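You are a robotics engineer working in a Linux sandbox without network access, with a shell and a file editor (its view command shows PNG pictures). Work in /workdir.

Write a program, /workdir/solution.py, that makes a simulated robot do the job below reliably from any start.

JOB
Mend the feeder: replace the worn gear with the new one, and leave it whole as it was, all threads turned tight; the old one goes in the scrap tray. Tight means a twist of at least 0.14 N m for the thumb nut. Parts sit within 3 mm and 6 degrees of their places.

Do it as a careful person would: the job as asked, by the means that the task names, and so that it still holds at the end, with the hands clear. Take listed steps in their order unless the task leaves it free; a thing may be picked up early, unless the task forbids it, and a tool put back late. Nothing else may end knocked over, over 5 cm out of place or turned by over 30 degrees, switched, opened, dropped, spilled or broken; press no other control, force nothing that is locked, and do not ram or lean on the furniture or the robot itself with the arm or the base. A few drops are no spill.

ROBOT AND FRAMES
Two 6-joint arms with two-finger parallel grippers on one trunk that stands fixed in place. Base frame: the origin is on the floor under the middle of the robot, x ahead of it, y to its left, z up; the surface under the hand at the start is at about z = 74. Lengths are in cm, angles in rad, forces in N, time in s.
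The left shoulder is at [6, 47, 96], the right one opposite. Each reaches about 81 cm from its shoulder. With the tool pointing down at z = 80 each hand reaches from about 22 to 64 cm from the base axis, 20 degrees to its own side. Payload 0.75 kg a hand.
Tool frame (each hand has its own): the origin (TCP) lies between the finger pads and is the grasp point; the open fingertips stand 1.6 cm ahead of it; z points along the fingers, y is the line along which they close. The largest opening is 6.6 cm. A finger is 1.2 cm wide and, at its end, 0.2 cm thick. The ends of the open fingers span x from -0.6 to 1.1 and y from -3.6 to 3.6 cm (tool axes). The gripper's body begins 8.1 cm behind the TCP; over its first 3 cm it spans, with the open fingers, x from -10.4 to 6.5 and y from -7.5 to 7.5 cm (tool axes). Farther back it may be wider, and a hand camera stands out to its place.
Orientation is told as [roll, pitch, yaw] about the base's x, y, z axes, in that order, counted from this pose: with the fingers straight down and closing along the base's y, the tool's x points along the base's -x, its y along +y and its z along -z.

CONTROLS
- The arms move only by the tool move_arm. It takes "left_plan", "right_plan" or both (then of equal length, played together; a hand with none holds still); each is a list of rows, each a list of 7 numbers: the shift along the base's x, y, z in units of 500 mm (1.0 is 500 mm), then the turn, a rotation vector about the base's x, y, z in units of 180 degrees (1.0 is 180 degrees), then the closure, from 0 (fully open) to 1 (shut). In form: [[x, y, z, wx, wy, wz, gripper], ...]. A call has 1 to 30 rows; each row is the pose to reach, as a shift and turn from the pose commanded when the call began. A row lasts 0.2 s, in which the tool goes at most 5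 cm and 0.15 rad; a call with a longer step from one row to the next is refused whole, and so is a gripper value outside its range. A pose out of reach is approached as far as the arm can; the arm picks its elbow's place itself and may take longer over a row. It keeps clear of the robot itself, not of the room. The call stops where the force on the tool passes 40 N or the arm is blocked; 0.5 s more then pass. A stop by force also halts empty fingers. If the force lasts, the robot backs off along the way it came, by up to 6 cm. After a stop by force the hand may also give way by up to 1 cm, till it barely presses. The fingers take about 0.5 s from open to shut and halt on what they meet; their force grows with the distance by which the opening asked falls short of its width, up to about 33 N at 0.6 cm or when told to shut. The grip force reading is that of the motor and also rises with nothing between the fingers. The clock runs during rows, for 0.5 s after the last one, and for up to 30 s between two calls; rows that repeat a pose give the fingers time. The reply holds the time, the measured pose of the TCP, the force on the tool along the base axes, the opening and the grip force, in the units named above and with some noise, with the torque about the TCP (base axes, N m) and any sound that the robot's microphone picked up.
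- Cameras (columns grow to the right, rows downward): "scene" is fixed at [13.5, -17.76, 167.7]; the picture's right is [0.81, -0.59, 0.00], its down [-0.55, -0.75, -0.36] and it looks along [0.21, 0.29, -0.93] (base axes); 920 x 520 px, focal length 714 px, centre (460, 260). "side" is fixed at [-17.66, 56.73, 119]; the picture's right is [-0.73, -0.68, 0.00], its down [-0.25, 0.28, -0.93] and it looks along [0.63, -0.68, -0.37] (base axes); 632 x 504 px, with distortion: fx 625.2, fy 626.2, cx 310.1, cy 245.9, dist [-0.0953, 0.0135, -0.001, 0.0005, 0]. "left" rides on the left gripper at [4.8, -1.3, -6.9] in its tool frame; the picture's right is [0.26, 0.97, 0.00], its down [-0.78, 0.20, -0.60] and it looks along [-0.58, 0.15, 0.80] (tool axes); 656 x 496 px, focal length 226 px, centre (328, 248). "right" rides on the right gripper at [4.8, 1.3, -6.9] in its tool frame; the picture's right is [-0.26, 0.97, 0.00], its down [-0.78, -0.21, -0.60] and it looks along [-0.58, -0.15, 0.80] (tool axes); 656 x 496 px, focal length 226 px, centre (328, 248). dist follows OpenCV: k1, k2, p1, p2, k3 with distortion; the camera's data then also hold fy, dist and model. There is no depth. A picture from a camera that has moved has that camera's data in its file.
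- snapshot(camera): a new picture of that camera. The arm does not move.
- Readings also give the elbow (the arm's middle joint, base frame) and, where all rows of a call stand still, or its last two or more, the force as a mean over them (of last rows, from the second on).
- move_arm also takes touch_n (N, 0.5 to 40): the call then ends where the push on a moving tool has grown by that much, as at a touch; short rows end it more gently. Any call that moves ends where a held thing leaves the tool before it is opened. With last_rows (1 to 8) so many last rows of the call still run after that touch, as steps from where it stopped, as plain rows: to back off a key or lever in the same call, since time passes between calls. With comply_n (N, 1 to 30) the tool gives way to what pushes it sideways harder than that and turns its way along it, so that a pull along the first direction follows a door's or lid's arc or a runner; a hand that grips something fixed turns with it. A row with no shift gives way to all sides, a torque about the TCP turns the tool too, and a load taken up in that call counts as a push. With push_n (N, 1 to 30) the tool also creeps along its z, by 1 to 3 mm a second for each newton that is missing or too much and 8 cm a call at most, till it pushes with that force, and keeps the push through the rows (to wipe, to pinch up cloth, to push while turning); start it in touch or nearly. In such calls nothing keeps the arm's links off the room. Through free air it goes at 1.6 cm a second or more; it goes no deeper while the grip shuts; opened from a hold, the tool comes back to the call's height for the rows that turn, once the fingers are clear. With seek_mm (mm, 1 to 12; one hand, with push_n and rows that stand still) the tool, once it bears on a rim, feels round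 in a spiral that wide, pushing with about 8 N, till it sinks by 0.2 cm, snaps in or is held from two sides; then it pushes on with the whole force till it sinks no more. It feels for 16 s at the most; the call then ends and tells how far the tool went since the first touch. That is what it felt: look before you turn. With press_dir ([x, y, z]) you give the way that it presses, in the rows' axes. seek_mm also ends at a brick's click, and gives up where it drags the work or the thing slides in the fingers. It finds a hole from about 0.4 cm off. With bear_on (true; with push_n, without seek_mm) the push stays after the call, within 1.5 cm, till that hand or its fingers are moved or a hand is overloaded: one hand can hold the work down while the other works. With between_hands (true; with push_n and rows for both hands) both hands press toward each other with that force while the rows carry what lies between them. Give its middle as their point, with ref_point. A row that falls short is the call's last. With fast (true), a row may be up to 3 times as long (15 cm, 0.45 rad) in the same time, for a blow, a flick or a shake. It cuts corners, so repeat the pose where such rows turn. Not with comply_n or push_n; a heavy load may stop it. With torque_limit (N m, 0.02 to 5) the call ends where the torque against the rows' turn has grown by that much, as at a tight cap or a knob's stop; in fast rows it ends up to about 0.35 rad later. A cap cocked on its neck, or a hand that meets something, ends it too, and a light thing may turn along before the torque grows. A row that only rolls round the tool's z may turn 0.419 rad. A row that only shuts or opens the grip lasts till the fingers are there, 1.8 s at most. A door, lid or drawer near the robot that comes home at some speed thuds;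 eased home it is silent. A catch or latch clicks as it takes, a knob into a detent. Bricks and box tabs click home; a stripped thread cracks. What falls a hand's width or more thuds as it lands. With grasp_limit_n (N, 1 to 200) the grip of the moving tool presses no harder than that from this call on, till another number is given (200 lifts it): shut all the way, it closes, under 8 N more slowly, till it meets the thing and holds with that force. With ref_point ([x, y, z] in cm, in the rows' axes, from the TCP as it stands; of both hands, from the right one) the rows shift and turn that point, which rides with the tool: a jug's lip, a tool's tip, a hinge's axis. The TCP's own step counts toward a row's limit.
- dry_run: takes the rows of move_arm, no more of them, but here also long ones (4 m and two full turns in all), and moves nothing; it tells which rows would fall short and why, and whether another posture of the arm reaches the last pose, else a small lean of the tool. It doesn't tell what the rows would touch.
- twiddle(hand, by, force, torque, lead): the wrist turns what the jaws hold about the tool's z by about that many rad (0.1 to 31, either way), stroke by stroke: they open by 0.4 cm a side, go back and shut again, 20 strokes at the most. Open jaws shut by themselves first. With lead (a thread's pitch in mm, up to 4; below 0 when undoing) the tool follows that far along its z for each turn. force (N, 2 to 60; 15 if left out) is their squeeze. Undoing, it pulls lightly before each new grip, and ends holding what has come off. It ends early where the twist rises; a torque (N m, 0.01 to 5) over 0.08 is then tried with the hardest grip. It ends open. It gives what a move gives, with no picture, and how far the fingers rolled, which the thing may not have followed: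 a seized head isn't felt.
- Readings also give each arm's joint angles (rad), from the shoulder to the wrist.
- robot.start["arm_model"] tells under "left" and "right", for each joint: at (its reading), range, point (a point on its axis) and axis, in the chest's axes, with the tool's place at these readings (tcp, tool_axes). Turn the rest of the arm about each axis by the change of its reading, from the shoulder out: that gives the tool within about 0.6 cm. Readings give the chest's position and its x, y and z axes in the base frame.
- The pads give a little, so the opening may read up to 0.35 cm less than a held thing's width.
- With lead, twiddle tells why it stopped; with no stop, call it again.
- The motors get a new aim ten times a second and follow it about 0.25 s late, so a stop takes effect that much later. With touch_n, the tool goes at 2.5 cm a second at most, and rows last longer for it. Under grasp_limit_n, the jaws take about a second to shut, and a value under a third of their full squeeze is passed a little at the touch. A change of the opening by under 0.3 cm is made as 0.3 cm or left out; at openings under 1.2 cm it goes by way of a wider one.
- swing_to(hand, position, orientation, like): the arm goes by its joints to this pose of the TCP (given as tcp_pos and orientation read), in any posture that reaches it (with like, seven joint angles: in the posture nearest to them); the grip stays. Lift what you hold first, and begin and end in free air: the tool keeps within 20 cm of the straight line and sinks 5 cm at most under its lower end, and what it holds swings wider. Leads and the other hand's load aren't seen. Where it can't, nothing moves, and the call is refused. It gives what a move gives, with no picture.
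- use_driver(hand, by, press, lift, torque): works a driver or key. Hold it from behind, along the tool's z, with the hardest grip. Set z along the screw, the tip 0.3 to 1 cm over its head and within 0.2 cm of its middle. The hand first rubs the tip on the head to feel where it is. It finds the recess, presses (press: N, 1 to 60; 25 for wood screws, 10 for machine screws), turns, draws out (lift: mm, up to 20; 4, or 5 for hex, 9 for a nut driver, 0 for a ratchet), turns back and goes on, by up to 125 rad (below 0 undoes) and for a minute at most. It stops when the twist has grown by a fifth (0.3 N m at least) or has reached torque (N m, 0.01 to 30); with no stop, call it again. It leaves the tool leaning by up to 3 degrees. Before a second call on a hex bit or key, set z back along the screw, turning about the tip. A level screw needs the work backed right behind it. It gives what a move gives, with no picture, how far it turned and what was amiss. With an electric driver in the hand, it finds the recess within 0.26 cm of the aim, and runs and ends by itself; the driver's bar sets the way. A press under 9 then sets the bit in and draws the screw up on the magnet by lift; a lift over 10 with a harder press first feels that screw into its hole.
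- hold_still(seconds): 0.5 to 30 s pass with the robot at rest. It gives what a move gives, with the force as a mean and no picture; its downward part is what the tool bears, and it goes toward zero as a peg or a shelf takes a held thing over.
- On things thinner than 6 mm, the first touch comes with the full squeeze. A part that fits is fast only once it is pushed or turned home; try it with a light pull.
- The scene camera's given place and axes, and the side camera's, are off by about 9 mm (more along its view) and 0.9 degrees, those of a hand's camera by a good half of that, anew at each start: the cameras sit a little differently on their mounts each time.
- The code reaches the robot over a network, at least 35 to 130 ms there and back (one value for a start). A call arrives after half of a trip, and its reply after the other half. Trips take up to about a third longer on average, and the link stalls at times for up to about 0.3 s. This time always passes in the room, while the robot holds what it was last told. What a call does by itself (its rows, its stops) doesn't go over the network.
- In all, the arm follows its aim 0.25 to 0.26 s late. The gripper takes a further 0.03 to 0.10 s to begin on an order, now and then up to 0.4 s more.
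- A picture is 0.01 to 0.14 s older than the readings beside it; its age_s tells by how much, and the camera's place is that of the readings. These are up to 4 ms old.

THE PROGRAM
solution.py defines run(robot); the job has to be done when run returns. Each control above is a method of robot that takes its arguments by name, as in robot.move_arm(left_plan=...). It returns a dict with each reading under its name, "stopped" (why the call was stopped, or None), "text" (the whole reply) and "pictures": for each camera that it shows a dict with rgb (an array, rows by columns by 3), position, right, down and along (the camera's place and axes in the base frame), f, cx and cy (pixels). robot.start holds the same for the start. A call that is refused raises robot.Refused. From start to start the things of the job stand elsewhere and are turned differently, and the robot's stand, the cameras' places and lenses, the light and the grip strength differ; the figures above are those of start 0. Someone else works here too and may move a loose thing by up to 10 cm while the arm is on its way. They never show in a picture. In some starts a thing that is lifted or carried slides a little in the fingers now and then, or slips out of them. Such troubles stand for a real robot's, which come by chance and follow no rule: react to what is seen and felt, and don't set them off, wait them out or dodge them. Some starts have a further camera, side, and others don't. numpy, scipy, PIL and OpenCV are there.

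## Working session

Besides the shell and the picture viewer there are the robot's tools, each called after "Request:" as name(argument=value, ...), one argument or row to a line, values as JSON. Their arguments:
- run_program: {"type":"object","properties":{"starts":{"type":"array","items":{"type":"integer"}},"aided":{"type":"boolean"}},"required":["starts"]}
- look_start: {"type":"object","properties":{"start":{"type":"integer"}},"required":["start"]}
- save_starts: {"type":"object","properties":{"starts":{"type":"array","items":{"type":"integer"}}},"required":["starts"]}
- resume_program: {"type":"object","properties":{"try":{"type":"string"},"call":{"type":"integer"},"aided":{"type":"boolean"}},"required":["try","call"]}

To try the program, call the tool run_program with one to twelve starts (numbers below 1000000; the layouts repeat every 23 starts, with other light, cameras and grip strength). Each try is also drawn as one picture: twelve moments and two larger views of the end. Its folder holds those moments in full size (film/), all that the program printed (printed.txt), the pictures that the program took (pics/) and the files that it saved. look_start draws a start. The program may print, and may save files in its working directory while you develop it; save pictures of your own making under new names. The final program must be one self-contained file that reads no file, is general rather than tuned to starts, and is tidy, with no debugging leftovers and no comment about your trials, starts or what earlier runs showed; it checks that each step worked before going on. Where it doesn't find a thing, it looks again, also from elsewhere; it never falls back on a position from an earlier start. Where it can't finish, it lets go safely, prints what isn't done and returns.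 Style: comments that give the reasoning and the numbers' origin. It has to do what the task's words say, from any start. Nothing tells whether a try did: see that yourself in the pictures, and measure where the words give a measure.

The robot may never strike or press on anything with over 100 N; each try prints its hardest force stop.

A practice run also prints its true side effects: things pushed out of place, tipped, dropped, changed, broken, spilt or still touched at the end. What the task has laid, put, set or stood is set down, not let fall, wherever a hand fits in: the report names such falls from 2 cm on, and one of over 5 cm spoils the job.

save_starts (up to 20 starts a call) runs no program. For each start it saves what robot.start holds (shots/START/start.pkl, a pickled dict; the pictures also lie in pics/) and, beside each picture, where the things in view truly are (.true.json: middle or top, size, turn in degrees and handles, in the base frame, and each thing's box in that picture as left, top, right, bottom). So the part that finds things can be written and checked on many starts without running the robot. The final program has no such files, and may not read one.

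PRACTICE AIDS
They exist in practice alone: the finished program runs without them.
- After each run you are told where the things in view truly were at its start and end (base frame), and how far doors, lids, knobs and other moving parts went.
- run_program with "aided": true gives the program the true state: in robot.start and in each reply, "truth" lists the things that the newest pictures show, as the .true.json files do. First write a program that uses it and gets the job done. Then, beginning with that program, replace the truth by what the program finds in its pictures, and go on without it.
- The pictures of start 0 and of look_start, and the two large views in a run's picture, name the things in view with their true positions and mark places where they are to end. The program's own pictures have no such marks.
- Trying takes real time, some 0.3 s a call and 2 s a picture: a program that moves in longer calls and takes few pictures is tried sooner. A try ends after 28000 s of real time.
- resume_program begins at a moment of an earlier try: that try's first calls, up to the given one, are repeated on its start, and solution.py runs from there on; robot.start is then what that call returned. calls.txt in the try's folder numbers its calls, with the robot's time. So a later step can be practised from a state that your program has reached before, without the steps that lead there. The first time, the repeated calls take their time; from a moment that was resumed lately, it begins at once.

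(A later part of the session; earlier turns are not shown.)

```bash
cd /workdir; sed -n 1,420p src/50_job.py
```

```text
# ---------------------------------------------------------------- the job

PAD = 0.25          # the middle of the pads' ends lies this far along the tool's x
TEETH = 1.94        # what the fingers read on a gear's teeth
CAP = 2.62          # and on the wheel's cap, over its knurl
LEAN = 38 * DEG     # leaned so far, the gripper's body is 1.5 cm over the bench
FLIP = 43 * DEG     # the wheel stays on its edge only within 10 degrees; from its head, that takes this lean twice
ASKEW = 10 * DEG    # a part that is so far off the fingers' axis would jam on its pin
PITCH = 0.08        # of the nut's thread
ASKED = 0.14        # N m on the nut
TIGHT = 0.21        # what it is turned to, as readings scatter by 0.03


def title(name):
    return PARTS[name].title if name in PARTS else dict(tray='scrap tray', dish='spares dish')[name]


class Job:
    """Knows where everything is, and moves the parts one at a time.

    Places count from the feeder as the scene camera first shows it; each hand learns its own
    errors against that. A part is in `mounted`, in `loose`, in a hand, or else has to be sought.
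    """

    def __init__(self, robot):
        _J['job'] = self; robot = SPY(robot)  #dbg
        self.robot = robot
        self.hands = [Hand(robot, 'left'), Hand(robot, 'right')]
        self.active = None
        self.mounted, self.loose = ['worn', 'cover', 'nut', 'wheel'], {}
        self.last_seen, self.laid_with = {}, {}
        self.laid_for = {}      # the hands that are to take a part from where it has been laid
        self.tried = []         # the tool's poses in the tries to take the part that is now wanted
        self.blocked = []       # where a part could not be laid
        self.upset = None       # the thing with which a step has just gone wrong
        self.tight = self.snapped = False
        self.thread = 0.0       # how far the nut has been undone, rad
        self.twists = []        # what the wrist has read in running it down

    # ---- what is where

    def feeder_model(self, sharp=('cover',)):
        return FRAME + [Solid(piece.stuff, piece.points + PARTS[name].seat, piece.sharp and name in sharp)
                        for name in self.mounted for piece in solids(MODEL[name])]

    def bodies(self, but=None):
        """Everything on the bench as (model, pose)."""
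        bodies = [(FRAME, self.feeder)] + [(MODEL[name], self.seat(name)) for name in self.mounted if name != but]
        return bodies + [(MODEL[name], pose) for name, pose in self.loose.items() if name != but]

    def seat(self, name, height=None):
        x, y, z = PARTS[name].seat
        return self.feeder @ Pose([x, y, z if height is None else height])

    def inside(self, holder, places):
        """How far places are within the walls of the tray or the dish."""
        if holder not in self.loose:
            return -np.inf
        return HOLDERS[holder].inner - np.abs(self.loose[holder].inv() @ places)[..., :2].max(-1)

    def forget(self, name):
        self.loose.pop(name, None)
        self.laid_for.pop(name, None)
        if name in self.mounted:
            self.mounted.remove(name)

    def survey(self):
        """A scene picture with both arms out of the way. The dish is only an obstacle, so it is never missed."""
        self.use(None)
        self.forget('dish')
        view = View(self.robot.snapshot(camera='scene')['pictures']['scene'])
        self.bench = Bench(view)
        KEEP('scene', view)  #dbg
        return view

    def find_feeder(self):
        """Look for the feeder with the scene camera, then with each hand's from over its half of the bench."""
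        model = self.feeder_model(sharp=('cover', 'wheel'))
        for hand in (None, None, *self.hands):
            view = self.first_view = self.survey()
            self.first_bench, self.active, others = self.bench, hand, ()
            if hand:
                hand.travel(pointing_down([42, 8 * hand.sign, BENCH + 26]))
                view, others = hand.look(), hand.in_the_way()
                KEEP('feeder', view, hand)  #dbg
            found = scan(view, self.bench, model, turns(360, 15), others)
            merit, pose = max(found, key=itemgetter(0), default=(0, None))
            LOG('feeder', merit, pose and pose.p, pose and pose.yaw / DEG)  #dbg
            if merit > 0.55:    # the feeder scores 0.7 or more, other things under 0.4
                self.feeder = upright([*pose.p[:2], BENCH], pose.yaw)
                self.homes = dict(feeder=(self.feeder.p, 11))       # places with a radius: see may_hold
                self.last_seen = dict(tray=self.feeder.p, dish=self.feeder.p)
                return
        raise Trouble('the feeder is not to be seen')

    def may_hold(self, place):
        """Whether a thing of the job can be here: not amid what else stood on the bench at first."""
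        near = [length((place - known)[:2]) < reach for known, reach in self.homes.values()]
        return len(near) < 3 or any(near) or self.first_bench.room[self.first_bench.cell(place)] > 0.5

    def shade_fits(self, view, name, pose):
        pixel = view.project(pose @ middle_of(MODEL[name]) + 0.4 * UP)
        shade = np.median(tint(cv2.getRectSubPix(view.smooth, (9, 9), tuple(pixel)))[..., 2]) - self.bench.colour[2]
        darkest, brightest = SHADES.get(name, (-np.inf, np.inf))
        return darkest < shade < brightest

    def shows(self, view, name):
        """Whether a scene picture has a loose thing at its place: it matches by over 0.65, bare bench by under 0.45."""
        outline = Outline(view, MODEL[name], self.loose[name], self.bodies(but=name), fine=False)
        return outline.match(view, 4).max() > 0.55 and self.shade_fits(view, name, self.loose[name])

    def missing(self, view):
        """The loose things that a scene picture doesn't show at their places. They will have to be sought."""
        gone = [name for name in self.loose if not self.shows(view, name)]
        LOG('gone', gone)  #dbg
        for name in gone:
            self.forget(name)
        return gone

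    def tried_at(self, place):
        return [tool for tool in self.tried if length((tool @ [0, 0, TIP] - place)[:2]) < 1.8]

    def against(self, name, place):
        """What speaks against a thing's being at a place, in the units of a merit.

        It may be far from where it last was, have been sought there in vain, or be another round part that is missed.
        """
        ways = {other: length((place - last)[:2]) for other, last in self.last_seen.items() if other not in self.loose}
        rival = name in SHADES and any(ways.get(other, np.inf) < 2.5 for other in SHADES if other != name)
        return np.interp(ways[name], [0, 20, 60], [0, 0.08, 1]) + 0.15 * len(self.tried_at(place)) + 0.2 * rival

    def sight(self, name, view, others, earlier=None):
        """Take the likeliest place of a thing in a view.

        What was not there in an earlier scene picture is likelier, and may be lying on its side.
        """
        rests = turns(dict(tray=90, dish=90, cover=180).get(name, 1), 10)
        found = scan(view, self.bench, MODEL[name], rests, others)
        if earlier:
            rests += [resting(name, np.pi / 2, rest.yaw) for rest in turns(360, 30) if name in FALLEN]
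            fresh = scan(view.changed_since(earlier), self.bench, MODEL[name], rests, others)
            found += [(merit + 0.15, pose) for merit, pose in fresh]
            found = [(merit, pose) for merit, pose in found if self.shade_fits(view, name, pose)]
        found = [(merit - self.against(name, pose.p), pose) for merit, pose in found if self.may_hold(pose.p)]
        merit, pose = max(found, key=itemgetter(0), default=(0, None))
        LOG('sight', name, [f'{m:.2f} {(p.p - self.feeder.p)[:2]}' for m, p in sorted(found, key=lambda e: -e[0])[:5]])  #dbg
        if merit < 0.45:    # a doubtful place is worth the close look that comes before any grasp
            return False
        pose = upright([*(pose @ middle_of(MODEL[name]))[:2], BENCH], pose.yaw)
        if name in PARTS and any(self.inside(holder, pose.p) > 0 for holder in HOLDERS):
            pose = Pose(view.onto_level(pose.p, BENCH + FLOOR), pose.R)
        self.loose[name] = pose
        if name in ('tray', 'new'):
            self.homes.setdefault(name, (pose.p, 7))
        self.last_seen[name] = pose.p
        TRUTH(name, pose)  #dbg
        return True

    def seek(self, name):
        """Look for a thing with the scene camera, then with a hand's from three sides of its last place.

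        A falling part may have knocked others away. Those are sought first, lest they be taken for it.
        """
        view = self.survey()
        if self.missing(view):
            return
        self.sight('dish', view, self.bodies())
        if self.sight(name, view, self.bodies(), self.first_view):
            return
        last = self.last_seen[name]
        hand = self.choose(last, self.worker, 6 * DEG)
        self.use(hand)
        hand.set_opening(OPENING)
        for yaw in np.array([0, -90, 90]) * DEG:
            above = pointing_down([*last[:2], BENCH + 19], yaw) @ Pose([3, 0, 0])
            self.approach(hand, hand.leaned(above)[0], 0)
            if self.sight(name, self.see(hand), self.bodies() + hand.in_the_way()):
                return
        failure = Mishap if self.tried else Trouble     # places that were given up get another chance
        self.tried = []
        raise failure(f'the {title(name)} is not to be seen')

    def see(self, hand):
        """A hand picture, from which the hand's errors and the sit of its load are brought up to date."""
        view = hand.look()
        hand.see_fixed(view, self.feeder_model(), self.feeder, [(MODEL[name], at) for name, at in self.loose.items()])
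        if hand.held:
            hand.see_held(view, self.bodies())
            TRUTH(hand.held, hand.pose @ hand.grip)  #dbg
        KEEP(CALLER(hand), view, hand)  #dbg
        return view

    def spot(self, hand, view, name, reach):
        """Find a loose thing in a hand picture, near where it should be."""
        expected, others = self.loose.pop(name), self.bodies() + hand.in_the_way()
        pose, merit = make_out(view, name, expected, others, reach)
        LOG('spot', name, merit, 'tilt', pose.tilt / DEG, pose.p - self.feeder.p, 'moved', pose.p - expected.p)  #dbg
        TRUTH(name, pose)  #dbg
        if merit < THERE:
            raise Mishap(f'the {title(name)} is not where it was')
        self.loose[name], self.last_seen[name] = pose, pose.p

    def spot_walls(self, hand, view, place):
        """Find the tray or the dish in a hand picture, if it has a wall within the fingers' way round a place."""
        for holder in HOLDERS:
            if abs(self.inside(holder, place)) < 3:
                known = self.loose[holder]
                with suppress(Mishap):
                    self.spot(hand, view, holder, 45)
                self.loose.setdefault(holder, known)

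    def sits(self, hand, view, name, height):
        """How far a part is seen over this height on its pin; None if it isn't seen there."""
        place, others = self.seat(name, height), self.bodies(but=name) + hand.in_the_way()
        starts = [place.shifted(UP * dz) for dz in (0, 0.4, -0.4)]
        fit = fit_part(view, name, starts, place, [0.05, 0.05, 0.5, 0.02, 0.02, 0.08], others)
        LOG('sits', name, fit.merit, fit.count, fit.pose.p - place.p)  #dbg
        TRUTH(name, fit.pose)  #dbg
        return fit.pose.p[2] - place.p[2] if fit.merit > THERE else None

    # ---- getting about

    def use(self, hand):
        """Only one arm is over the work at a time; the other waits at its own side, out of the scene picture."""
        if self.active not in (None, hand):
            rest = self.active
            rest.travel(rest.pose.shifted(UP * max(0, CARRY + 6 - rest.height)), self.parked(rest))
            rest.swing(rest.command)
        self.active = hand
        if hand and not hand.calibrated:
            self.calibrate(hand)

    @staticmethod
    def parked(hand):
        return pointing_down([28, 45 * hand.sign, 100])

    def calibrate(self, hand):
        """Look at the fingers and the feeder from well above, then closer.

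        A dark thing behind a fingertip can pass for a piece of it, so pictures at two openings have to agree.
        """
        for back, aside, height in ((6, 0, 18), (9, 4, 20), (5, -3, 16), (10, 0, 24)):
            hand.set_opening(OPENING)
            hand.travel(pointing_down(self.feeder.p + [-back, aside * hand.sign, height]))
            view = hand.look()
            known = hand.see_fingers(view) and hand.see_fixed(view, self.feeder_model(), self.feeder)
            KEEP('calib', view, hand)  #dbg
            hand.set_opening(3.0)
            if known and hand.see_fingers(hand.look(), within=0.15):
                hand.travel(pointing_down(self.feeder.p + [-4, 0, CARRY + TIP + 0.5]))
                view = hand.look()
                hand.calibrated = hand.see_fixed(view, self.feeder_model(), self.feeder)
                KEEP('calib', view, hand)  #dbg
                if hand.calibrated:
                    return
            hand.forget()
        raise Trouble(f'the {hand.side} camera does not show the feeder')

    def approach(self, hand, tool, height):
        """Go over everything to a pose, but stay so far above it."""
        def aloft(pose):
            return pose.shifted(UP * max(0, CARRY - hand.height_at(pose)))
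        hand.travel(aloft(hand.pose), aloft(tool), tool.shifted(UP * height))

    def clearance(self, tool, opening, but=None):
        """The least gap round the gripper. What else shows on the bench is taken to be 3 cm high."""
        own = gripper_points(opening)
        points, body = tool @ own, tool @ own[own[:, 2] < -5]
        high = body[:, 2] - BENCH
        unknown = np.maximum(high - 3, self.bench.room[self.bench.cell(body)])
        return min(self.bench.gap(points), high.min(), unknown.min(), gap_between(points, self.bodies(but)))

    def room(self, name, tool):
        """The room at a part. Below a rim the fingers must stay on the part's side, or they take the wall with it."""
        room, points = self.clearance(tool, self.opening(name), but=name), tool @ gripper_points(self.opening(name))
        for holder, size in HOLDERS.items():
            if holder in self.loose and name in self.loose:
                side = np.sign(self.inside(holder, self.loose[name] @ middle_of(MODEL[name])))
                room = min(room, np.maximum(side * self.inside(holder, points), points[:, 2] - BENCH - size.rim).min())
        return room

    def stance(self, hand, tools, name, yaw, axis=UP):
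        """The best of these tool poses, leaned as far as the reach asks, or away from the trunk.

        Room round the gripper counts most; then a tool along the part's axis, a lean that the pads
        can pivot with, and another side than in a try that failed; last the wished yaw. A part that is
        taken askew has to be laid down once more, which is only worth it with under 0.3 cm of room.
        """
        room = partial(self.room, name)

        def cost(tool):
            failed = sum(abs(wrap(tool.yaw - other.yaw)) < 50 * DEG for other in self.tried_at(tool @ [0, 0, TIP]))
            askew = np.interp(angle_between(axis, -tool.R[:, 2]), [0, ASKEW, 2 * ASKEW, np.pi], [0, 1.4, 7.2, 29.5])
            return (np.interp(room(tool), [-5, 0, 1.5], [260, 9, 0]) + 100 * (not hand.attains(tool))
                    + askew + 12 * abs(tool.R[2, 1]) + 3 * abs(axis @ tool.R[:, 1])
                    + 5 * failed + axis[2] ** 2 * abs(wrap(tool.yaw - yaw)))

        leans = (0, 12, 24) if hand.near_trunk(tools[0]) else (0,)      # each 6 degrees gain about 1 cm there
        tools = [hand.leaned(tool.turned(turn([0, lean * DEG, 0]), [0, 0, TIP]))[0] for lean in leans for tool in tools]
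        best = next(filter(hand.allowed, sorted(tools, key=cost)), None)
        if best is None:
            raise Mishap(f'the place for the {title(name)} is too near the trunk')
        LOG('stance', name, 'yaw', best.yaw / DEG, 'lean', 180 - best.tilt / DEG, 'to axis', angle_between(axis, -best.R[:, 2]) / DEG, 'room', room(best), 'cost', cost(best))  #dbg
        if not hand.held:
            self.tried.append(best)
        # The shapes are known to some millimetres only. As the hand feels its way down, each try may dare more.
        if room(best) < -0.3 * max(len(self.tried), 1):
            raise Mishap(f'there is no room for the gripper at the {title(name)}')
        return best

    def fallen(self, name):
        return name in self.loose and self.loose[name].tilt > 20 * DEG

    def opening(self, name):
        return PARTS[name].opening + 0.6 * self.fallen(name)

    @property
    def across(self):
        """The tool's yaw at the feeder: the fingers close across the cover, clear of the posts."""
        return self.feeder.yaw - np.pi / 2

    @staticmethod
    def grasp(name, place, yaw, pad=PAD):
        return pointing_down(place + UP * (PARTS[name].tips + TIP), yaw) @ Pose([-pad, 0, 0])

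    # ---- taking

    def close_on(self, hand, name, tool):
        """Go down round a part and shut the fingers. On a gear's teeth they are too low: it is taken by its hub."""
        if not hand.slide(tool) and hand.height > hand.height_at(tool) + 0.5:
            raise Mishap(f'the fingers came down on something at the {title(name)}')
        for higher in (0, 0.3):
            hand.settle(tool.shifted(UP * higher), 0.1)
            hand.set_opening(-1)
            STATE(hand, 'shut', tool)  #dbg
            capped = name == 'wheel' and name in self.loose and abs(hand.width - CAP) < 0.2
            if abs(hand.width - PARTS[name].width) < 0.3 or capped or self.fallen(name) and hand.width > 1.2:
                return
            if name not in ('worn', 'new') or abs(hand.width - TEETH) > 0.2:
                break
            hand.set_opening(PARTS[name].opening)
        raise Mishap(f'the fingers have no proper hold of the {title(name)}')

    def hold(self, hand, name, place):
        """Note that the part has come into the hand; the pads have set it square between them.

        A round part has no turn of its own: it is given the one that it would have on the feeder.
        """
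        grip, middle = hand.pose.inv() @ place, middle_of(MODEL[name])
        axis = grip.R[:, 2] * ([1, 0, 1] if abs(grip.R[1, 2]) < 0.7 else [0, 1, 0])
        R = grip.R if name == 'cover' else TOOL_DOWN @ turn(UP * np.pi / 2)
        R = turn_onto(R[:, 2], axis) @ R
        hand.held, hand.grip, hand.held_width = name, Pose(grip @ middle * [1, 0, 1] - R @ middle, R), hand.width
        self.forget(name)
        self.last_seen.pop(name, None)
        self.tried = []

    def reach_for(self, hand, name, tool):
        """Come down to just over a mounted part, looking on the way."""
        hand.set_opening(PARTS[name].opening)
        self.approach(hand, tool, 3.2)
        hand.swing(hand.command)
        self.see(hand)
        hand.slide(tool.shifted(UP * 1.6), 0.5)
        self.see(hand)

    def take_off(self, hand, name):
        place = self.seat(name)
        if name == 'nut':
            self.unscrew(hand)
        else:
            tool = self.grasp(name, place.p, self.across)
            self.reach_for(hand, name, tool)
            self.close_on(hand, name, tool)
            self.hold(hand, name, place)
        # Push fits let go at up to 25 N; the arm stops at 40.
        if not hand.rise(PARTS[name].entry + 0.8 - hand.height, limit=35):
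            self.let_go(hand)
            self.mounted.append(name)
            raise Mishap(f'the {title(name)} does not come off')

    def grasps(self, name):
        """The ways to take a loose part. A fallen one is taken by its middle, across its axis or by its ends."""
        place, pads = self.loose[name], [PAD, 0, TIP]
        yaws = self.across + np.arange(24) * np.pi / 12
        if not self.fallen(name):
            yaws = place.yaw + np.array([-1, 1]) * np.pi / 2 if name == 'cover' else yaws
            tools = [self.grasp(name, place.p, yaw) for yaw in yaws]
            return [tool.turned(turn(tool.R[:, 1] * pitch * DEG), pads) for tool in tools for pitch in (0, -20, 20)]
        pitches, low = np.linspace(-LEAN, LEAN, 9), 0.25
        if place.tilt < 170 * DEG:
            yaws = place.yaw + np.arange(4) * np.pi / 2
        elif name == 'wheel':
            pitches, low = (-FLIP, FLIP), 0.75      # the fingertips stay on the knurl, and the body off the bench
        middle, tools = place @ (middle_of(MODEL[name]) + 0.2 * UP), []
        for yaw, pitch in product(yaws, pitches):
            tool = pointing_down(middle, yaw) @ Pose(R=turn([0, pitch, 0])) @ Pose([-PAD, 0, 0.45 - TIP])
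            tips = (tool @ fingers(0)[0].points)[:, 2].min() - lowest(name, place)
            tools.append(tool.shifted(UP * max(low - tips, 0)))
        return tools

    def over_rim(self, name, tool):
        """A grasp that would meet the dish is raised over its rim, if the pads then still reach the widest part."""
        place, points = self.loose[name], tool @ gripper_points(self.opening(name))
        level = BENCH + HOLDERS['dish'].rim + 0.25      # the hand's height is known to 0.2 cm
        square = abs(place.R[2, 2]) > 0.85 or abs(place.R[:, 2] @ tool.R[:, 1]) > 0.5
        widest = highest(name, place) if square else (place @ middle_of(MODEL[name]))[2]
        cramped = 'dish' in self.loose and gap_between(points, [(MODEL['dish'], self.loose['dish'])]) < 0.4
        if cramped and widest > level + 0.25:
            return tool.shifted(UP * max(level - points[:, 2].min(), 0))
        return tool

    def pick_up(self, hand, name):
        """Take a loose part, if possible just as it was laid down, so that it keeps its turn.

        It is looked at twice on the way down. If the plan doesn't suit how it lies, the hand stays empty for a new one.
        """
        place, tools = self.loose[name], [self.over_rim(name, tool) for tool in self.grasps(name)]
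```

```bash
cd /workdir; sed -n 420,830p src/50_job.py
```

```text
        place, tools = self.loose[name], [self.over_rim(name, tool) for tool in self.grasps(name)]
        plan = self.stance(hand, tools, name, self.laid_with.get(name, self.across), place.R[:, 2])
        least_room = min(self.room(name, plan), 0.45) - 0.3
        hand.set_opening(self.opening(name))
        self.approach(hand, plan, 3.8)
        hand.swing(hand.command)
        for reach, height in ((45, 1.8), (15, 0)):
            view = self.see(hand)
            self.spot_walls(hand, view, place.p)
            self.spot(hand, view, name, reach)
            tool = self.loose[name] @ place.inv() @ plan
            tipped = angle_between(self.loose[name].R[:, 2], place.R[:, 2]) > 15 * DEG
            if tipped or self.room(name, tool) < least_room or not hand.allowed(tool):
                LOG('REPLAN', tipped, self.room(name, tool), least_room)  #dbg
                self.tried.pop()
                return
            if height:
                if length((tool.p - hand.pose.p)[:2]) > 1.0:
                    hand.travel(tool.shifted(UP * 3.5))
                hand.slide(tool.shifted(UP * height), 0.5)
        self.close_on(hand, name, tool)
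        self.hold(hand, name, self.loose[name])
        hand.rise(0.8)

    # ---- putting

    def let_go(self, hand):
        """Open where the hand is, and draw the fingers straight up off the part. Returns where that is left."""
        name, place = hand.held, hand.pose @ hand.grip
        hand.relax()
        hand.held = None
        hand.set_opening(PARTS[name].opening)
        STATE(hand, 'open')  #dbg
        hand.rise(1.2)
        hand.travel(hand.pose.shifted(UP * 2.2))
        return place

    def set_down(self, hand, tool):
        """Lower the load till the bench or the tray bears it."""
        name = hand.held
        hand.slide(tool.shifted(UP * 0.6), 0.5)
        if hand.slide(tool.shifted(-1.2 * UP)) or hand.height > hand.height_at(tool) + 0.7:
            self.blocked.append(tool @ hand.grip.p)
            raise Mishap(f'the {title(name)} did not meet the ground where it should')
        level = lowest(name, tool @ hand.grip)
        place = self.let_go(hand)
        self.loose[name] = upright([*(place @ middle_of(MODEL[name]))[:2], level], place.yaw)
        self.last_seen[name], self.laid_with[name] = place.p, tool.yaw
        self.spot(hand, self.see(hand), name, 45)

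    @staticmethod
    def laying(hand, spot, yaw, lean):
        """The tool's pose with its load on a spot, as upright as a lean of the tool up to this makes it.

        For a load that is held by its ends, leaning is of no use.
        """
        axis = hand.grip.R[:, 2]
        pitch = np.clip(np.arctan2(axis[0], abs(axis[1]) - axis[2]), -lean, lean)
        R = pointing_down(spot, yaw).R @ turn([0, pitch, 0]) @ hand.grip.R
        return Pose(spot) @ grounded(hand.held, R) @ hand.grip.inv()

    def free_spots(self, name, reachers):
        """Places on the bench for a part, the best first.

        It should have 3.5 cm of room for the fingers, lie within 56 cm of these hands' shoulders so that
        they needn't lean, keep off the bench's rim and the trunk, and be near the feeder but not behind it.
        """
        grid = Bench.GRID[::4, ::4].reshape(-1, 3)
        room = self.bench.room[self.bench.cell(grid)]
        for other in self.loose.keys() - {'dish'}:
            room = np.minimum(room, np.linalg.norm(grid - self.loose[other].p, axis=1) - radius_of(MODEL[other]))
        for place in self.blocked:
            room = np.minimum(room, np.linalg.norm(grid - place, axis=1) - 2)
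        room = room - radius_of(MODEL[name])
        far = np.max([hand.way_to(grid) for hand in reachers], axis=0)
        cost = (8 * np.maximum(3.5 - room, 0) + 1e3 * (room < 0.5) + 4 * np.maximum(far - 56, 0)
                + 2 * np.maximum(7 - self.bench.inland[self.bench.cell(grid)], 0)
                + 10 * np.maximum(TRUNK + 3.5 - grid[:, 0], 0)
                + np.linalg.norm(grid - self.feeder.p, axis=1) + np.maximum(grid[:, 0] - self.feeder.p[0], 0))
        return grid[np.argsort(cost)]

    def lay_aside(self, hand, reachers):
        """Lay the load on bare bench, where these hands can take it again with the tool upright.

        A fallen part was taken with the tool leaning one way and is laid with it leaning the other. So it
        drops onto its foot, or from its head onto its side; for that case there must be room to do this again.
        On a crowded bench less will do, down to a spot that takes a lean of 25 degrees to reach.
        """
        name, twice = hand.held, hand.grip.tilt < 115 * DEG
        spots = self.free_spots(name, reachers)
        yaws = self.across + np.radians(sorted(range(-150, 181, 30), key=lambda angle: (angle % 90 > 0, abs(angle))))
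        places = [*product(yaws, spots[:40]), *product(yaws, spots[40:240:4])]      # the best 40 cm2, then 200 more
        most = FLIP if name == 'wheel' and twice else LEAN
        wishes = ((2.0, most, twice, 0), (0.7, most, twice, 0), (0.7, most, False, 3), (0.7, 0.7 * LEAN, False, 9))
        for (margin, lean, again, stretch), (yaw, spot) in product(wishes, places):
            if any(other.way_to(spot) > EASY_REACH + stretch for other in reachers):
                continue
            tools = [self.laying(hand, spot, yaw, lean), self.laying(hand, spot, yaw, 0)]
            if again:
                tools.append(self.laying(hand, spot, yaw + np.pi, 0.75 * lean))
            if all(self.clearance(tool, PARTS[name].opening) > margin and hand.reaches(tool) for tool in tools):
                LOG('lay', name, spot - self.feeder.p, yaw / DEG, 'lean', 180 - tools[0].tilt / DEG, 'tilt', (tools[0] @ hand.grip).tilt / DEG, 'margin', margin, again, 'room', self.bench.room[self.bench.cell(spot)], 'ways', np.array([other.way_to(spot) for other in reachers]))  #dbg
                self.approach(hand, tools[0], 2.5)
                self.see(hand)
                tool = self.laying(hand, spot, yaw, lean)
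                if angle_between(tool.R[:, 2], tools[0].R[:, 2]) < 10 * DEG:    # else the room must be checked anew
                    self.set_down(hand, tool)
                    self.laid_for[name] = reachers
                return
        raise Trouble('there is no room on the bench')

    def scrap(self, hand):
        """Stand the worn gear in the tray; in a far tray, 1.5 cm to the near side."""
        def aim(yaws):
            tray = self.loose['tray'].p + UP * FLOOR
            spot = tray + 1.5 * unit((hand.shoulder - tray) * [1, 1, 0]) * (hand.lean_at(tray) > 0)
            return self.stance(hand, [upright(spot, yaw) @ hand.grip.inv() for yaw in yaws], 'worn', self.across)

        tool = aim(self.feeder.yaw + np.arange(24) * np.pi / 12)
        self.approach(hand, tool, 5.0)
        self.spot(hand, self.see(hand), 'tray', 45)
        tool = aim([(tool @ hand.grip).yaw])
        hand.travel(tool.shifted(UP * 2.5))
        self.set_down(hand, tool)

    def off_pin(self, hand):
        """How far the load is seen beside and over the place where it should rest.

        In touch the links give, so the readings are up to 0.4 cm low; such a picture isn't kept in mind.
        """
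        name, error, doubt = hand.held, hand.error, hand.doubt
        hand.doubt = hand.widened([0.1, 0.1, 0.3])
        self.see(hand)
        miss = hand.pose @ hand.point - self.seat(name, PARTS[name].rests).p
        hand.error, hand.doubt = error, doubt
        LOG('put_on', name, 'aside', length(miss[:2]), 'over', miss[2])  #dbg
        return length(miss[:2]), miss[2]

    def put_on(self, hand):
        """Thread the load onto its pin. If it stays on the tip, the hole is felt for; then it is aimed anew."""
        name, part = hand.held, PARTS[hand.held]
        down = 0.27 if name == 'new' else 0.2       # a seated part may look this high; little of the gear shows

        def at(height):
            return self.seat(name, height) @ upright([0, 0, 0], spin) @ hand.grip.inv()

        spin = np.pi * (abs(wrap((self.feeder @ hand.grip.inv()).yaw - self.across)) > np.pi / 2)
        self.approach(hand, at(part.entry), 2.0)
        self.see(hand)
        for wide in (3, 4, 6):
            hand.slide(at(part.entry + 0.9))
            self.see(hand)
            hand.slide(at(part.entry + 0.35))
            hand.settle(at(part.entry + 0.35))
            hand.heard.clear()
            hand.slide(at(part.rests - 0.9), 0.25, 8)
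            aside, over = self.off_pin(hand)
            if aside < 0.45 and over > down:
                hand.feel(wide)
                aside, over = self.off_pin(hand)
            if aside < 0.45 and over <= down:   # beside its pin, a part is 0.8 cm off at the least
                break
            hand.relax()
            hand.rise(part.entry + 1.2 - hand.height, 25)
        else:
            raise Mishap(f'the {part.title} does not go on')
        if name == 'wheel':
            hand.slide(hand.pose.shifted(-0.6 * UP), 0.25, 20, until='snap')
        self.let_go(hand)
        self.snapped = name == 'wheel' and 'snap' in hand.heard
        self.mounted.append(name)
        if self.sits(hand, self.see(hand), name, part.rests) is None:
            raise Mishap(f'the {part.title} has not stayed on')

    def press_wheel(self, hand):
        """Press on the wheel with the shut fingers till it snaps, or bears well over the 25 N that a push fit takes."""
        top = pointing_down(self.seat('wheel').p + UP * (1.6 + TIP), self.across) @ Pose([-PAD, 0, 0])
        self.approach(hand, top, 1.5)
        hand.set_opening(0.2)
        hand.swing(hand.command)
        self.see(hand)
        hand.heard.clear()
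        hand.slide(top.shifted(-1.0 * UP), 0.25, 33, until='snap')
        borne = hand.bearing
        hand.relax()
        hand.travel(top.shifted(UP * 2))
        self.snapped = 'snap' in hand.heard or borne > 33
        if not self.snapped:
            raise Mishap('the feed wheel has not snapped on')

    # ---- the thumb nut

    def nut_height(self):
        return PARTS['nut'].seat[2] + np.clip(PITCH * self.thread / (2 * np.pi), 0, 0.5)

    def grip_nut(self, hand, roll):
        """From just over the nut, roll the wrist to this angle and take the nut on the wrist's axis."""
        hand.roll(roll - hand.rolled)
        tool = self.grasp('nut', self.seat('nut', self.nut_height()).p, hand.pose.yaw, pad=0)
        self.close_on(hand, 'nut', tool)

    def release_nut(self, hand):
        hand.relax()
        hand.set_opening(PARTS['nut'].opening)

    def unscrew(self, hand):
        """Turn the nut back stroke by stroke, till a light pull lifts it. Its 0.5 cm of thread take about seven."""
        self.reach_for(hand, 'nut', self.grasp('nut', self.seat('nut').p, self.across, pad=0))
        for _ in range(16):
            self.grip_nut(hand, -STROKE)
            start = hand.rolled
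            hand.roll(STROKE - start)
            self.thread += hand.rolled - start
            STATE(hand, f'undone {self.thread:.1f}')  #dbg
            place = self.seat('nut', self.nut_height())
            held = hand.pose.inv() @ place
            if hand.rise(0.7, limit=10):
                self.hold(hand, 'nut', hand.pose @ held)
                return
            self.release_nut(hand)
        raise Trouble('the thumb nut does not come off')

    def turn_nut(self, hand, angle):
        """Turn the gripped nut clockwise, and tell the twist beyond the wrist's friction.

        That friction is the usual reading, as the nut runs freely nearly all the way.
        """
        hand.roll(-angle)
        self.thread -= angle
        self.twists.append(hand.twist)
        LOG(f'  screw #{_J["n"]} {self.thread:.2f} tw {hand.twist:.2f} over {hand.twist - np.median(self.twists[:30]):.2f} w {hand.width} B {hand.bearing:.1f} z {hand.height:.2f}')  #dbg
        return hand.twist - np.median(self.twists[:30])

    def stroke_down(self, hand):
        """One stroke; True if it ended early on the nut's twist. Once the nut bears, that grows by 0.7 N m per rad.

        Over 0.07 N m is more than the readings' scatter, and the steps are then short. Pads that slip
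        would walk off the nut after a radian, so 0.7 rad under such a twist end the stroke too.
        """
        self.grip_nut(hand, STROKE)
        hand.slide(hand.pose.shifted(-0.6 * UP), 0.1, 5)    # the thread only takes under a light push
        over, hard = [0.0] * 7, False
        while hand.rolled > 0.1 - STROKE and not hard:
            # The last stroke of undoing may have been idle, so the seat can come that much earlier.
            angle = 0.1 if max(over[-3:]) > 0.07 else 0.25 if self.thread < 2 * STROKE + 1 else 1.0
            over.append(self.turn_nut(hand, min(angle, hand.rolled + STROKE)))
            hard = np.median(over[-3:]) >= TIGHT or over[-7] > 0.07 and np.mean(over[-7:]) > 0.07
        self.release_nut(hand)
        return hard

    def screw_down(self, hand):
        """Run the nut down till it is hard to turn, see that it is down, and try its twist with a fresh grip."""
        tool = self.grasp('nut', self.seat('nut', self.nut_height()).p, self.across, pad=0)
        self.reach_for(hand, 'nut', tool)
        if not any(self.stroke_down(hand) for _ in range(12)):
            raise Mishap('the thumb nut does not get tight')
        hand.rise(1.5)
        hand.roll(hand.sign * hand.angles_for(tool)[5] - hand.rolled)
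        gap = self.sits(hand, self.see(hand), 'nut', None)
        if gap is None or gap > 0.15:
            raise Mishap('the thumb nut is hard to turn, but not down')
        self.grip_nut(hand, hand.rolled)
        # The pads may slide for 0.3 rad, over half a lobe of the nut, before the twist builds up.
        self.tight = any(self.turn_nut(hand, 0.05) >= ASKED + 0.03 for _ in range(7))
        LOG('PROBE', self.twists[-1] - np.median(self.twists[:30]))  #dbg
        self.release_nut(hand)
        hand.rise(1.5)
        if not self.tight:
            raise Mishap('the twist on the thumb nut reads too low with a fresh grip')

    # ---- the steps

    def choose_worker(self):
        """The hand nearer to the feeder does the work there.

        The scene camera may be 3 cm off, and from 59 cm on each one more leans the tool by 3 degrees.
        So a close call at full stretch is left to the hands' own cameras.
        """
        def way(hand):
            return max(hand.way_to(self.seat(name).p) for name in ('nut', 'wheel'))

        first, second = sorted(self.hands, key=way)
        self.use(first)
        if way(first) > max(EASY_REACH, way(second) - 3):
            self.use(second)
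        self.worker = min((hand for hand in self.hands if hand.calibrated), key=way)
        LOG('WORKER', self.worker.side, [(hand.side, round(way(hand), 1), hand.calibrated) for hand in self.hands])  #dbg

    def choose(self, place, first, lean):
        """The hand for a place: `first`, unless it would lean more than this and the other is better off."""
        second = self.hands[first is self.hands[0]]
        return first if first.lean_at(place) <= max(lean, second.lean_at(place) + 3 * DEG) else second

    def recover(self):
        """After a mishap, get the hand clear. A part that was on the feeder or in the hand may now be on its pin."""
        name, hand = self.upset, self.active
        if hand and hand.held:
            hand.relax()
            hand.rise(1.5, 30)
        elif hand:
            place, was_up = hand.pose.p, name not in self.last_seen
            if hand.closure == 1:
                hand.set_opening(PARTS[name].opening)
            hand.rise(1.0)
            hand.travel(hand.pose.shifted(UP * max(0, CARRY - hand.height)))
            hand.swing(hand.command)
            on_pin = was_up and hand is self.worker and length((place - self.seat(name).p)[:2]) < 5
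            if on_pin:
                hand.set_opening(PARTS[name].opening)
                hand.travel(self.grasp(name, self.seat(name, CARRY).p, self.across))
                on_pin = self.sits(hand, self.see(hand), name, PARTS[name].seat[2]) is not None
            self.forget(name)
            if on_pin:
                self.mounted.append(name)
            else:
                self.last_seen.setdefault(name, place)
        self.upset = None

    def move(self, name, goal):
        """Bring a part to the 'bench', the 'tray' or the 'feeder'. What one hand can't reach, the other hands on."""
        giver = self.choose(self.loose['tray'].p, self.worker, 12 * DEG) if goal == 'tray' else self.worker
        if name in self.mounted:
            taker = self.worker
        else:
            taker = giver if giver in self.laid_for.get(name, ()) else self.choose(self.loose[name].p, giver, 6 * DEG)
        self.use(taker)
        fallen = self.fallen(name)
        (self.take_off if name in self.mounted else self.pick_up)(taker, name)
        if not taker.held:
            return
        askew = fallen or taker.holds_fallen or goal == 'feeder' and taker.grip.tilt < np.pi - ASKEW
        if taker is not giver:
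            self.lay_aside(taker, self.hands)
        elif goal == 'bench' or askew:
            self.lay_aside(giver, [giver])
        else:
            (self.scrap if goal == 'tray' else self.put_on)(giver)

    def fasten(self, name):
        self.use(self.worker)
        (self.screw_down if name == 'nut' else self.press_wheel)(self.worker)

    def scrapped(self):
        return 'worn' in self.loose and self.inside('tray', self.loose['worn'].p) > 0

    def to_do(self):
        """What is not done yet, in its order, as (words, thing, step)."""
        held = {hand.held: hand for hand in self.hands if hand.held}
        steps = [('get clear of', self.upset, self.recover)] if self.upset else []
        steps += [('lay down', name, partial(self.lay_aside, hand, [hand])) for name, hand in held.items()]
        steps += [('find', name, partial(self.seek, name)) for name in ('tray', 'cover', 'wheel', 'new', 'worn', 'nut')
                  if name not in [*self.mounted, *self.loose, *held]]
        stripping = 'worn' in self.mounted
        if stripping:
            steps += [('take off', name, partial(self.move, name, 'bench')) for name in self.mounted[:0:-1]]
        if not self.scrapped():
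            steps.append(('scrap', 'worn', partial(self.move, 'worn', 'tray')))
        for name in ('new', 'cover', 'nut', 'wheel'):
            if stripping or name not in self.mounted:
                steps.append(('put on', name, partial(self.move, name, 'feeder')))
            if name in ('nut', 'wheel') and not (self.tight if name == 'nut' else self.snapped):
                steps.append(('fasten', name, partial(self.fasten, name)))
        return steps

    def run(self):
        for hand in self.hands:
            hand.swing(hand.angles_for(self.parked(hand)))
        self.find_feeder()
        for name in ('tray', 'dish'):
            self.sight(name, self.first_view, self.bodies())
        self.last_seen['new'] = self.last_seen['dish']      # where spares are likeliest to be
        self.sight('new', self.first_view, self.bodies())
        self.choose_worker()
        tries = Counter()
        while self.to_do() or self.missing(self.survey()):      # that last look also clears the hands
            words, name, step = self.to_do()[0]
            tries[words, name] += 1
            if tries[words, name] > 16:
                raise Trouble(f'all tries to {words} the {title(name)} have failed')
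            try:
                LOG('MOVE', words, name, f'#{_J.get("n")}')  #dbg
                step()
            except (Mishap, self.robot.Refused) as mishap:
                print(f'Trying again: {mishap}.')
                LOG('MISHAP', mishap, f'#{_J.get("n")}')  #dbg
                self.upset = name
        LOG('DONE', f'#{_J.get("n")}')  #dbg

    def withdraw(self):
        """End with empty hands, clear of the work. A load that can't be laid anywhere is lowered till it is borne."""
        hand = self.active
        if hand and hand.held:
            hand.slide(hand.pose.shifted(-UP * (hand.height + 1)))
            self.let_go(hand)
        elif hand:
            hand.rise(1.0)
        self.use(None)


def run(robot):
    job = Job(robot)
    try:
        job.run()
    except (Trouble, Mishap, robot.Refused) as trouble:
        print(f'Not finished: {trouble}.')
        print('Not done:', '; '.join(f'{words} the {title(name)}' for words, name, _ in job.to_do()))
        LOG('FAILED', trouble)  #dbg
        with suppress(Mishap, robot.Refused):
            job.withdraw()
```

```bash
cd /workdir; cat src/00_dbg.py src/10_geometry.py src/35_bench.py; ls runs | tail -20
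```

```text
import pickle as _pk, numpy as _np
_np.set_printoptions(precision=2, suppress=True, linewidth=200)
_LOGF = open('log.txt', 'w') if __name__ != '__main__' and not globals().get('OFFLINE') else None
def LOG(*a):
    s = ' '.join(f'{x:.2f}' if isinstance(x, (float, _np.floating)) else str(x) for x in a)
    if _LOGF: _LOGF.write(s + '\n'); _LOGF.flush()
    else: print(s)
_N = [0]; _J = {}
NAMES = dict(wheel='feed wheel', nut='thumb nut', cover='feeder cover', worn='worn gear', new='new gear', tray='scrap tray', dish='spares dish')
def TRUE(rep, name):
    for t in rep.get('truth', []):
        if t['name'] == name and 'centre' in t: return t
def KEEP(tag, view, hand=None, **kw):
    _N[0] += 1; job = _J['job']
    d = dict(jpg=cv2.imencode('.png', view.rgb.astype('u1'))[1], f=view.f, centre=view.centre, cam=(view.pose.p, view.pose.R), truth=_J.get('truth'))
    if getattr(job, 'feeder', None) is not None:
        d.update(F=(job.feeder.p, job.feeder.R), on=list(job.mounted), loose={k: (v.p, v.R) for k, v in job.loose.items()})
    if hand is not None:
        d.update(side=hand.side, tool=(hand.pose.p, hand.pose.R), width=hand.width, held=hand.held, q=hand.q, error=hand.error,
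                 grip=None if hand.grip is None else (hand.grip.p, hand.grip.R))
    for k, v in kw.items(): d[k] = (v.p, v.R) if hasattr(v, 'R') else v
    _pk.dump(d, open(f'k{_N[0]:03d}_{tag}.pkl', 'wb'))
    LOG(f'PIC k{_N[0]:03d}_{tag}')
def TRUTH(name, pose):
    t = TRUE(dict(truth=_J.get('truth') or []), NAMES[name]); job = _J['job']
    if t and 'centre' in t and 'F0' in _J:
        h = dict(wheel=.8, nut=.69, cover=.4, worn=.99, new=.99, tray=1.1, dish=.6)[name]
        c = _np.array(t['centre']) - _J['F0']
        LOG('      TRUE', name, c - [0, 0, h], 'est-true', pose @ [0, 0, h] - job.feeder.p - c, 'yaw', t['yaw'], 'tilt', t['tilt'], 'est tilt', pose.tilt / DEG)
class SPY:
    def __init__(self, robot):
        self.robot, self.start, self.Refused, self.n = robot, robot.start, robot.Refused, 0
        t = TRUE(robot.start, 'feed wheel')
        if t: _J['F0'] = _np.array([round(t['centre'][0]), round(t['centre'][1]), 74.0])
    def __getattr__(self, name):
        def call(**kw):
            r = getattr(self.robot, name)(**kw); self.n += 1; _J['n'] = self.n
            if name == 'snapshot': _J['truth'] = r.get('truth')
            return r
        return call
def NOTE(hand, reply):
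    x = [l for l in reply['text'].split('\n') if l.strip() and not l.startswith(('left', 'right', 'chest', 'time', 'stops so far'))]
    if x or reply['stopped']: LOG('NOTE', _J.get('n'), hand.side, reply['stopped'], x)
def STATE(hand, tag, goal=None):
    P = hand.pose @ hand.grip if hand.held else hand.pose @ Pose([0, 0, TIP], TOOL_DOWN)
    LOG(tag, f"#{_J.get('n')}", 'p', P.p - _J['job'].feeder.p, 'off', '' if goal is None else (P.p - goal @ hand.point)[:2], 'lean', (P.R[:2, 2] / DEG).round(1), f'B {hand.bearing:.1f}', 'F', hand.force[:2].round().astype(int),
        'tw', hand.twist, 'w', hand.width, 'q2', hand.q[2], 'lead', ((hand.command - hand.q) * 1000).round().astype(int))
def FAULT(name):
    return _J.get('fault', {}).get(name, _np.zeros(3))
def CALLER(hand):
    import sys
    f = sys._getframe(2)
    return f"{f.f_locals.get('name') or hand.held or ''}_{f.f_code.co_name}"
"""Mend the feeder: exchange its worn gear for the new one, and put the worn one in the scrap tray.

The feed wheel (a push fit), the thumb nut and the cover come off in that order and are laid on
the bench. The worn gear goes in the tray, the new one on the shaft, and the rest back on in reverse.

Things are found by fitting the outlines of simple solids to pictures: the scene camera's for the
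layout, a hand's for each grasp and each pin. The arms' readings are some millimetres and degrees
off, so each hand also learns its errors from the feeder and from its own fingers in these pictures.

`Job.to_do` derives the next step from what is known to be where. Each step checks its own result;
after a mishap the part is sought afresh, and the work goes on from whatever state is found.
Lengths are in cm, angles in rad, forces in N.
"""
import copy
import re
from collections import Counter, namedtuple
from contextlib import suppress
from functools import partial
from itertools import product
from operator import attrgetter, itemgetter

import cv2
import numpy as np
from scipy.ndimage import distance_transform_edt
from scipy.optimize import lsq_linear
from scipy.spatial import ConvexHull
from scipy.spatial.transform import Rotation

DEG = np.pi / 180
UP = np.array([0.0, 0.0, 1.0])


# ---------------------------------------------------------------- geometry

def turn(vector):
    return Rotation.from_rotvec(np.array(vector, float)).as_matrix()


def length(vector):
    return float(np.linalg.norm(vector))


def unit(vector):
    return np.asarray(vector, float) / max(length(vector), 1e-9)


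def beyond(vector, band):
    """What is left of a vector when it is shortened by `band`."""
    return unit(vector) * max(length(vector) - band, 0)


def wrap(angle, period=2 * np.pi):
    return (angle + period / 2) % period - period / 2


def turn_onto(a, b):
    """The least rotation that takes direction a to direction b."""
    axis = np.cross(a, b) + [0, 1e-8, 0]
    return turn(unit(axis) * np.arctan2(length(axis), np.dot(a, b)))


class Pose:
    """A rigid placement. A twist is (shift, rotation vector about the pose's own origin)."""

    def __init__(self, p=(0, 0, 0), R=np.eye(3)):
        self.p, self.R = np.array(p, float), np.array(R, float)

    def __matmul__(self, other):
        if isinstance(other, Pose):
            return Pose(self.R @ other.p + self.p, self.R @ other.R)
        return np.asarray(other, float) @ self.R.T + self.p

    def inv(self):
        return Pose(-self.R.T @ self.p, self.R.T)

    def plus(self, twist):
        return Pose(self.p + twist[:3], turn(twist[3:]) @ self.R)

    def minus(self, other):
        return np.r_[self.p - other.p, Rotation.from_matrix(self.R @ other.R.T).as_rotvec()]

    def shifted(self, shift):
        return Pose(self.p + shift, self.R)

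    def turned(self, R, point):
        """Rotated by R about a point that is given in the pose's own frame."""
        return Pose(self @ point - R @ self.R @ point, R @ self.R)

    @property
    def yaw(self):
        return np.arctan2(-self.R[0, 1], self.R[1, 1])

    @property
    def tilt(self):
        return np.arccos(np.clip(self.R[2, 2], -1, 1))


def angle_between(a, b):
    return np.arccos(np.clip(unit(a) @ unit(b), -1, 1))


def upright(p, yaw=0.0):
    return Pose(p, turn(UP * yaw))


def turns(span, step):
    return [upright([0, 0, 0], angle * DEG) for angle in range(0, span, step)]


TOOL_DOWN = np.diag([-1.0, 1.0, -1.0])     # the pose from which orientations are counted


def pointing_down(p, yaw=0.0):
    return Pose(p, turn(UP * yaw) @ TOOL_DOWN)


class Solid:
    """A convex piece of one stuff. Only outlines of pieces that are `sharp` are fitted."""

    def __init__(self, stuff, points, sharp=True):
        self.stuff, self.points, self.sharp = stuff, np.array(points, float), sharp
        faces = ConvexHull(self.points).equations
        self.faces = faces[np.unique(faces.round(4), axis=0, return_index=True)[1]]

    def entry(self, origin, rays):
        """How far along each ray the piece is met; inf where it is missed."""
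        slope = rays @ self.faces[:, :3].T
        slope[slope == 0] = 1e-12
        t = -(self.faces[:, :3] @ origin + self.faces[:, 3]) / slope
        near = np.where(slope < 0, t, -np.inf).max(1)
        far = np.where(slope > 0, t, np.inf).min(1)
        return np.where((near < far) & (near > 0), near, np.inf)

    def gap(self, points):
        """How far the nearest of these points is from the piece, at least."""
        return (points @ self.faces[:, :3].T + self.faces[:, 3]).max(1).min()


class Ring:
    """A rim that shows within an outline, on a face that looks up (1) or down (-1). It may have twelve lobes."""

    def __init__(self, radius, z, y=0.0, lobes=0.0, looks=1):
        self.centre, self.radius, self.lobes, self.looks = np.array([0.0, y, z]), radius, lobes, looks

    def points(self, count, lobed):
        a = np.linspace(0, 2 * np.pi, count, endpoint=False)
        radii = self.radius + lobed * self.lobes * np.cos(12 * a)
        return self.centre + radii[:, None] * np.c_[np.cos(a), np.sin(a), 0 * a]


def box(x, y, z, chamfer=0.0):
    """Corners of a box; x, y, z are ranges, or half sizes where they are single numbers."""
    spans = [(-s, s) if np.isscalar(s) else s for s in (x, y, z)]
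    points = []
    for ends in np.ndindex(2, 2, 2):
        corner = np.array([span[end] for span, end in zip(spans, ends)], float)
        inward = chamfer * (1 - 2 * np.array(ends))
        points += [corner + inward * (1 - axis) for axis in np.eye(3)] if chamfer else [corner]
    return points


def lathe(profile, x=0.0, y=0.0, sides=24):
    """Corners of a round piece with a profile of (radius, z); the facets straddle the circle."""
    a = np.arange(sides) * 2 * np.pi / sides
    grow = 1 + (np.pi / sides) ** 2 / 3
    return np.concatenate([np.c_[x + grow * r * np.cos(a), y + grow * r * np.sin(a), np.full(sides, z)]
                           for r, z in profile])


class Bench:
    """The bench top as one view shows it, laid out in square cells.

    `bare` is where the bench's own colour shows. `top` also takes in whatever is narrower than
    16 cm, so the things of the job lie within it, and the leaflet with its drawings does not.
    """

    CELL = 0.25
    GRID = np.stack(np.meshgrid(np.arange(10, 80, CELL), np.arange(-50, 50, CELL), [BENCH], indexing='ij'), -1)[:, :, 0]

    def __init__(self, view):
        pixels = view.project(self.GRID).astype(np.float32)
        flat = cv2.remap(view.smooth, pixels[..., 0], pixels[..., 1], cv2.INTER_LINEAR)
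        # The hands' common working area is mostly bare. The bench's tint varies by 0.015 across it,
        # and is 0.04 or more from that of grey and white things.
        working = (np.abs(self.GRID[..., :2] - [40, 5]) < [10, 20]).all(-1) & view.inside(pixels)
        self.colour = np.median(tint(flat[working]), axis=0)
        bare = (np.abs(tint(flat) - self.colour) < [0.03, 0.025, 0.45]).all(-1).astype(np.uint8)
        pieces = cv2.connectedComponents(cv2.morphologyEx(bare, cv2.MORPH_OPEN, self.disc(1)))[1]
        self.bare = pieces == np.bincount(pieces[working])[1:].argmax() + 1
        rim = len(self.disc(16))
        top = cv2.morphologyEx(np.pad(self.bare, rim).astype(np.uint8), cv2.MORPH_CLOSE, self.disc(16))
        self.top = top[rim:-rim, rim:-rim] > 0
        self.room, self.inland, self.outside = (distance_transform_edt(np.pad(mask, 1))[1:-1, 1:-1] * self.CELL
                                                for mask in (self.bare, self.top, ~self.top))

    def disc(self, diameter):
        return cv2.getStructuringElement(cv2.MORPH_ELLIPSE, (int(diameter / self.CELL) | 1,) * 2)

    def cell(self, points):
        index = np.round((np.asarray(points)[..., :2] - self.GRID[0, 0, :2]) / self.CELL).astype(int)
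        return tuple(np.clip(index, 0, np.array(self.top.shape) - 1).T)

    def gap(self, points):
        """How far points keep from what borders the top. That is taken to rise at 50 degrees, as the leaflet does."""
        out = self.outside[self.cell(points)] - self.inland[self.cell(points)]
        return ((points[:, 2] - BENCH) * np.cos(50 * DEG) - out * np.sin(50 * DEG)).min()
060_start2060
060_start2061
060_start2062
060_start2067
060_start2070
061_start2071
061_start2072
061_start2073
061_start2074
061_start2075
061_start2076
061_start2077
061_start2078
061_start2079
061_start2080
061_start2081
061_start2082
062_start2074
063_start2074
064_start2074
```

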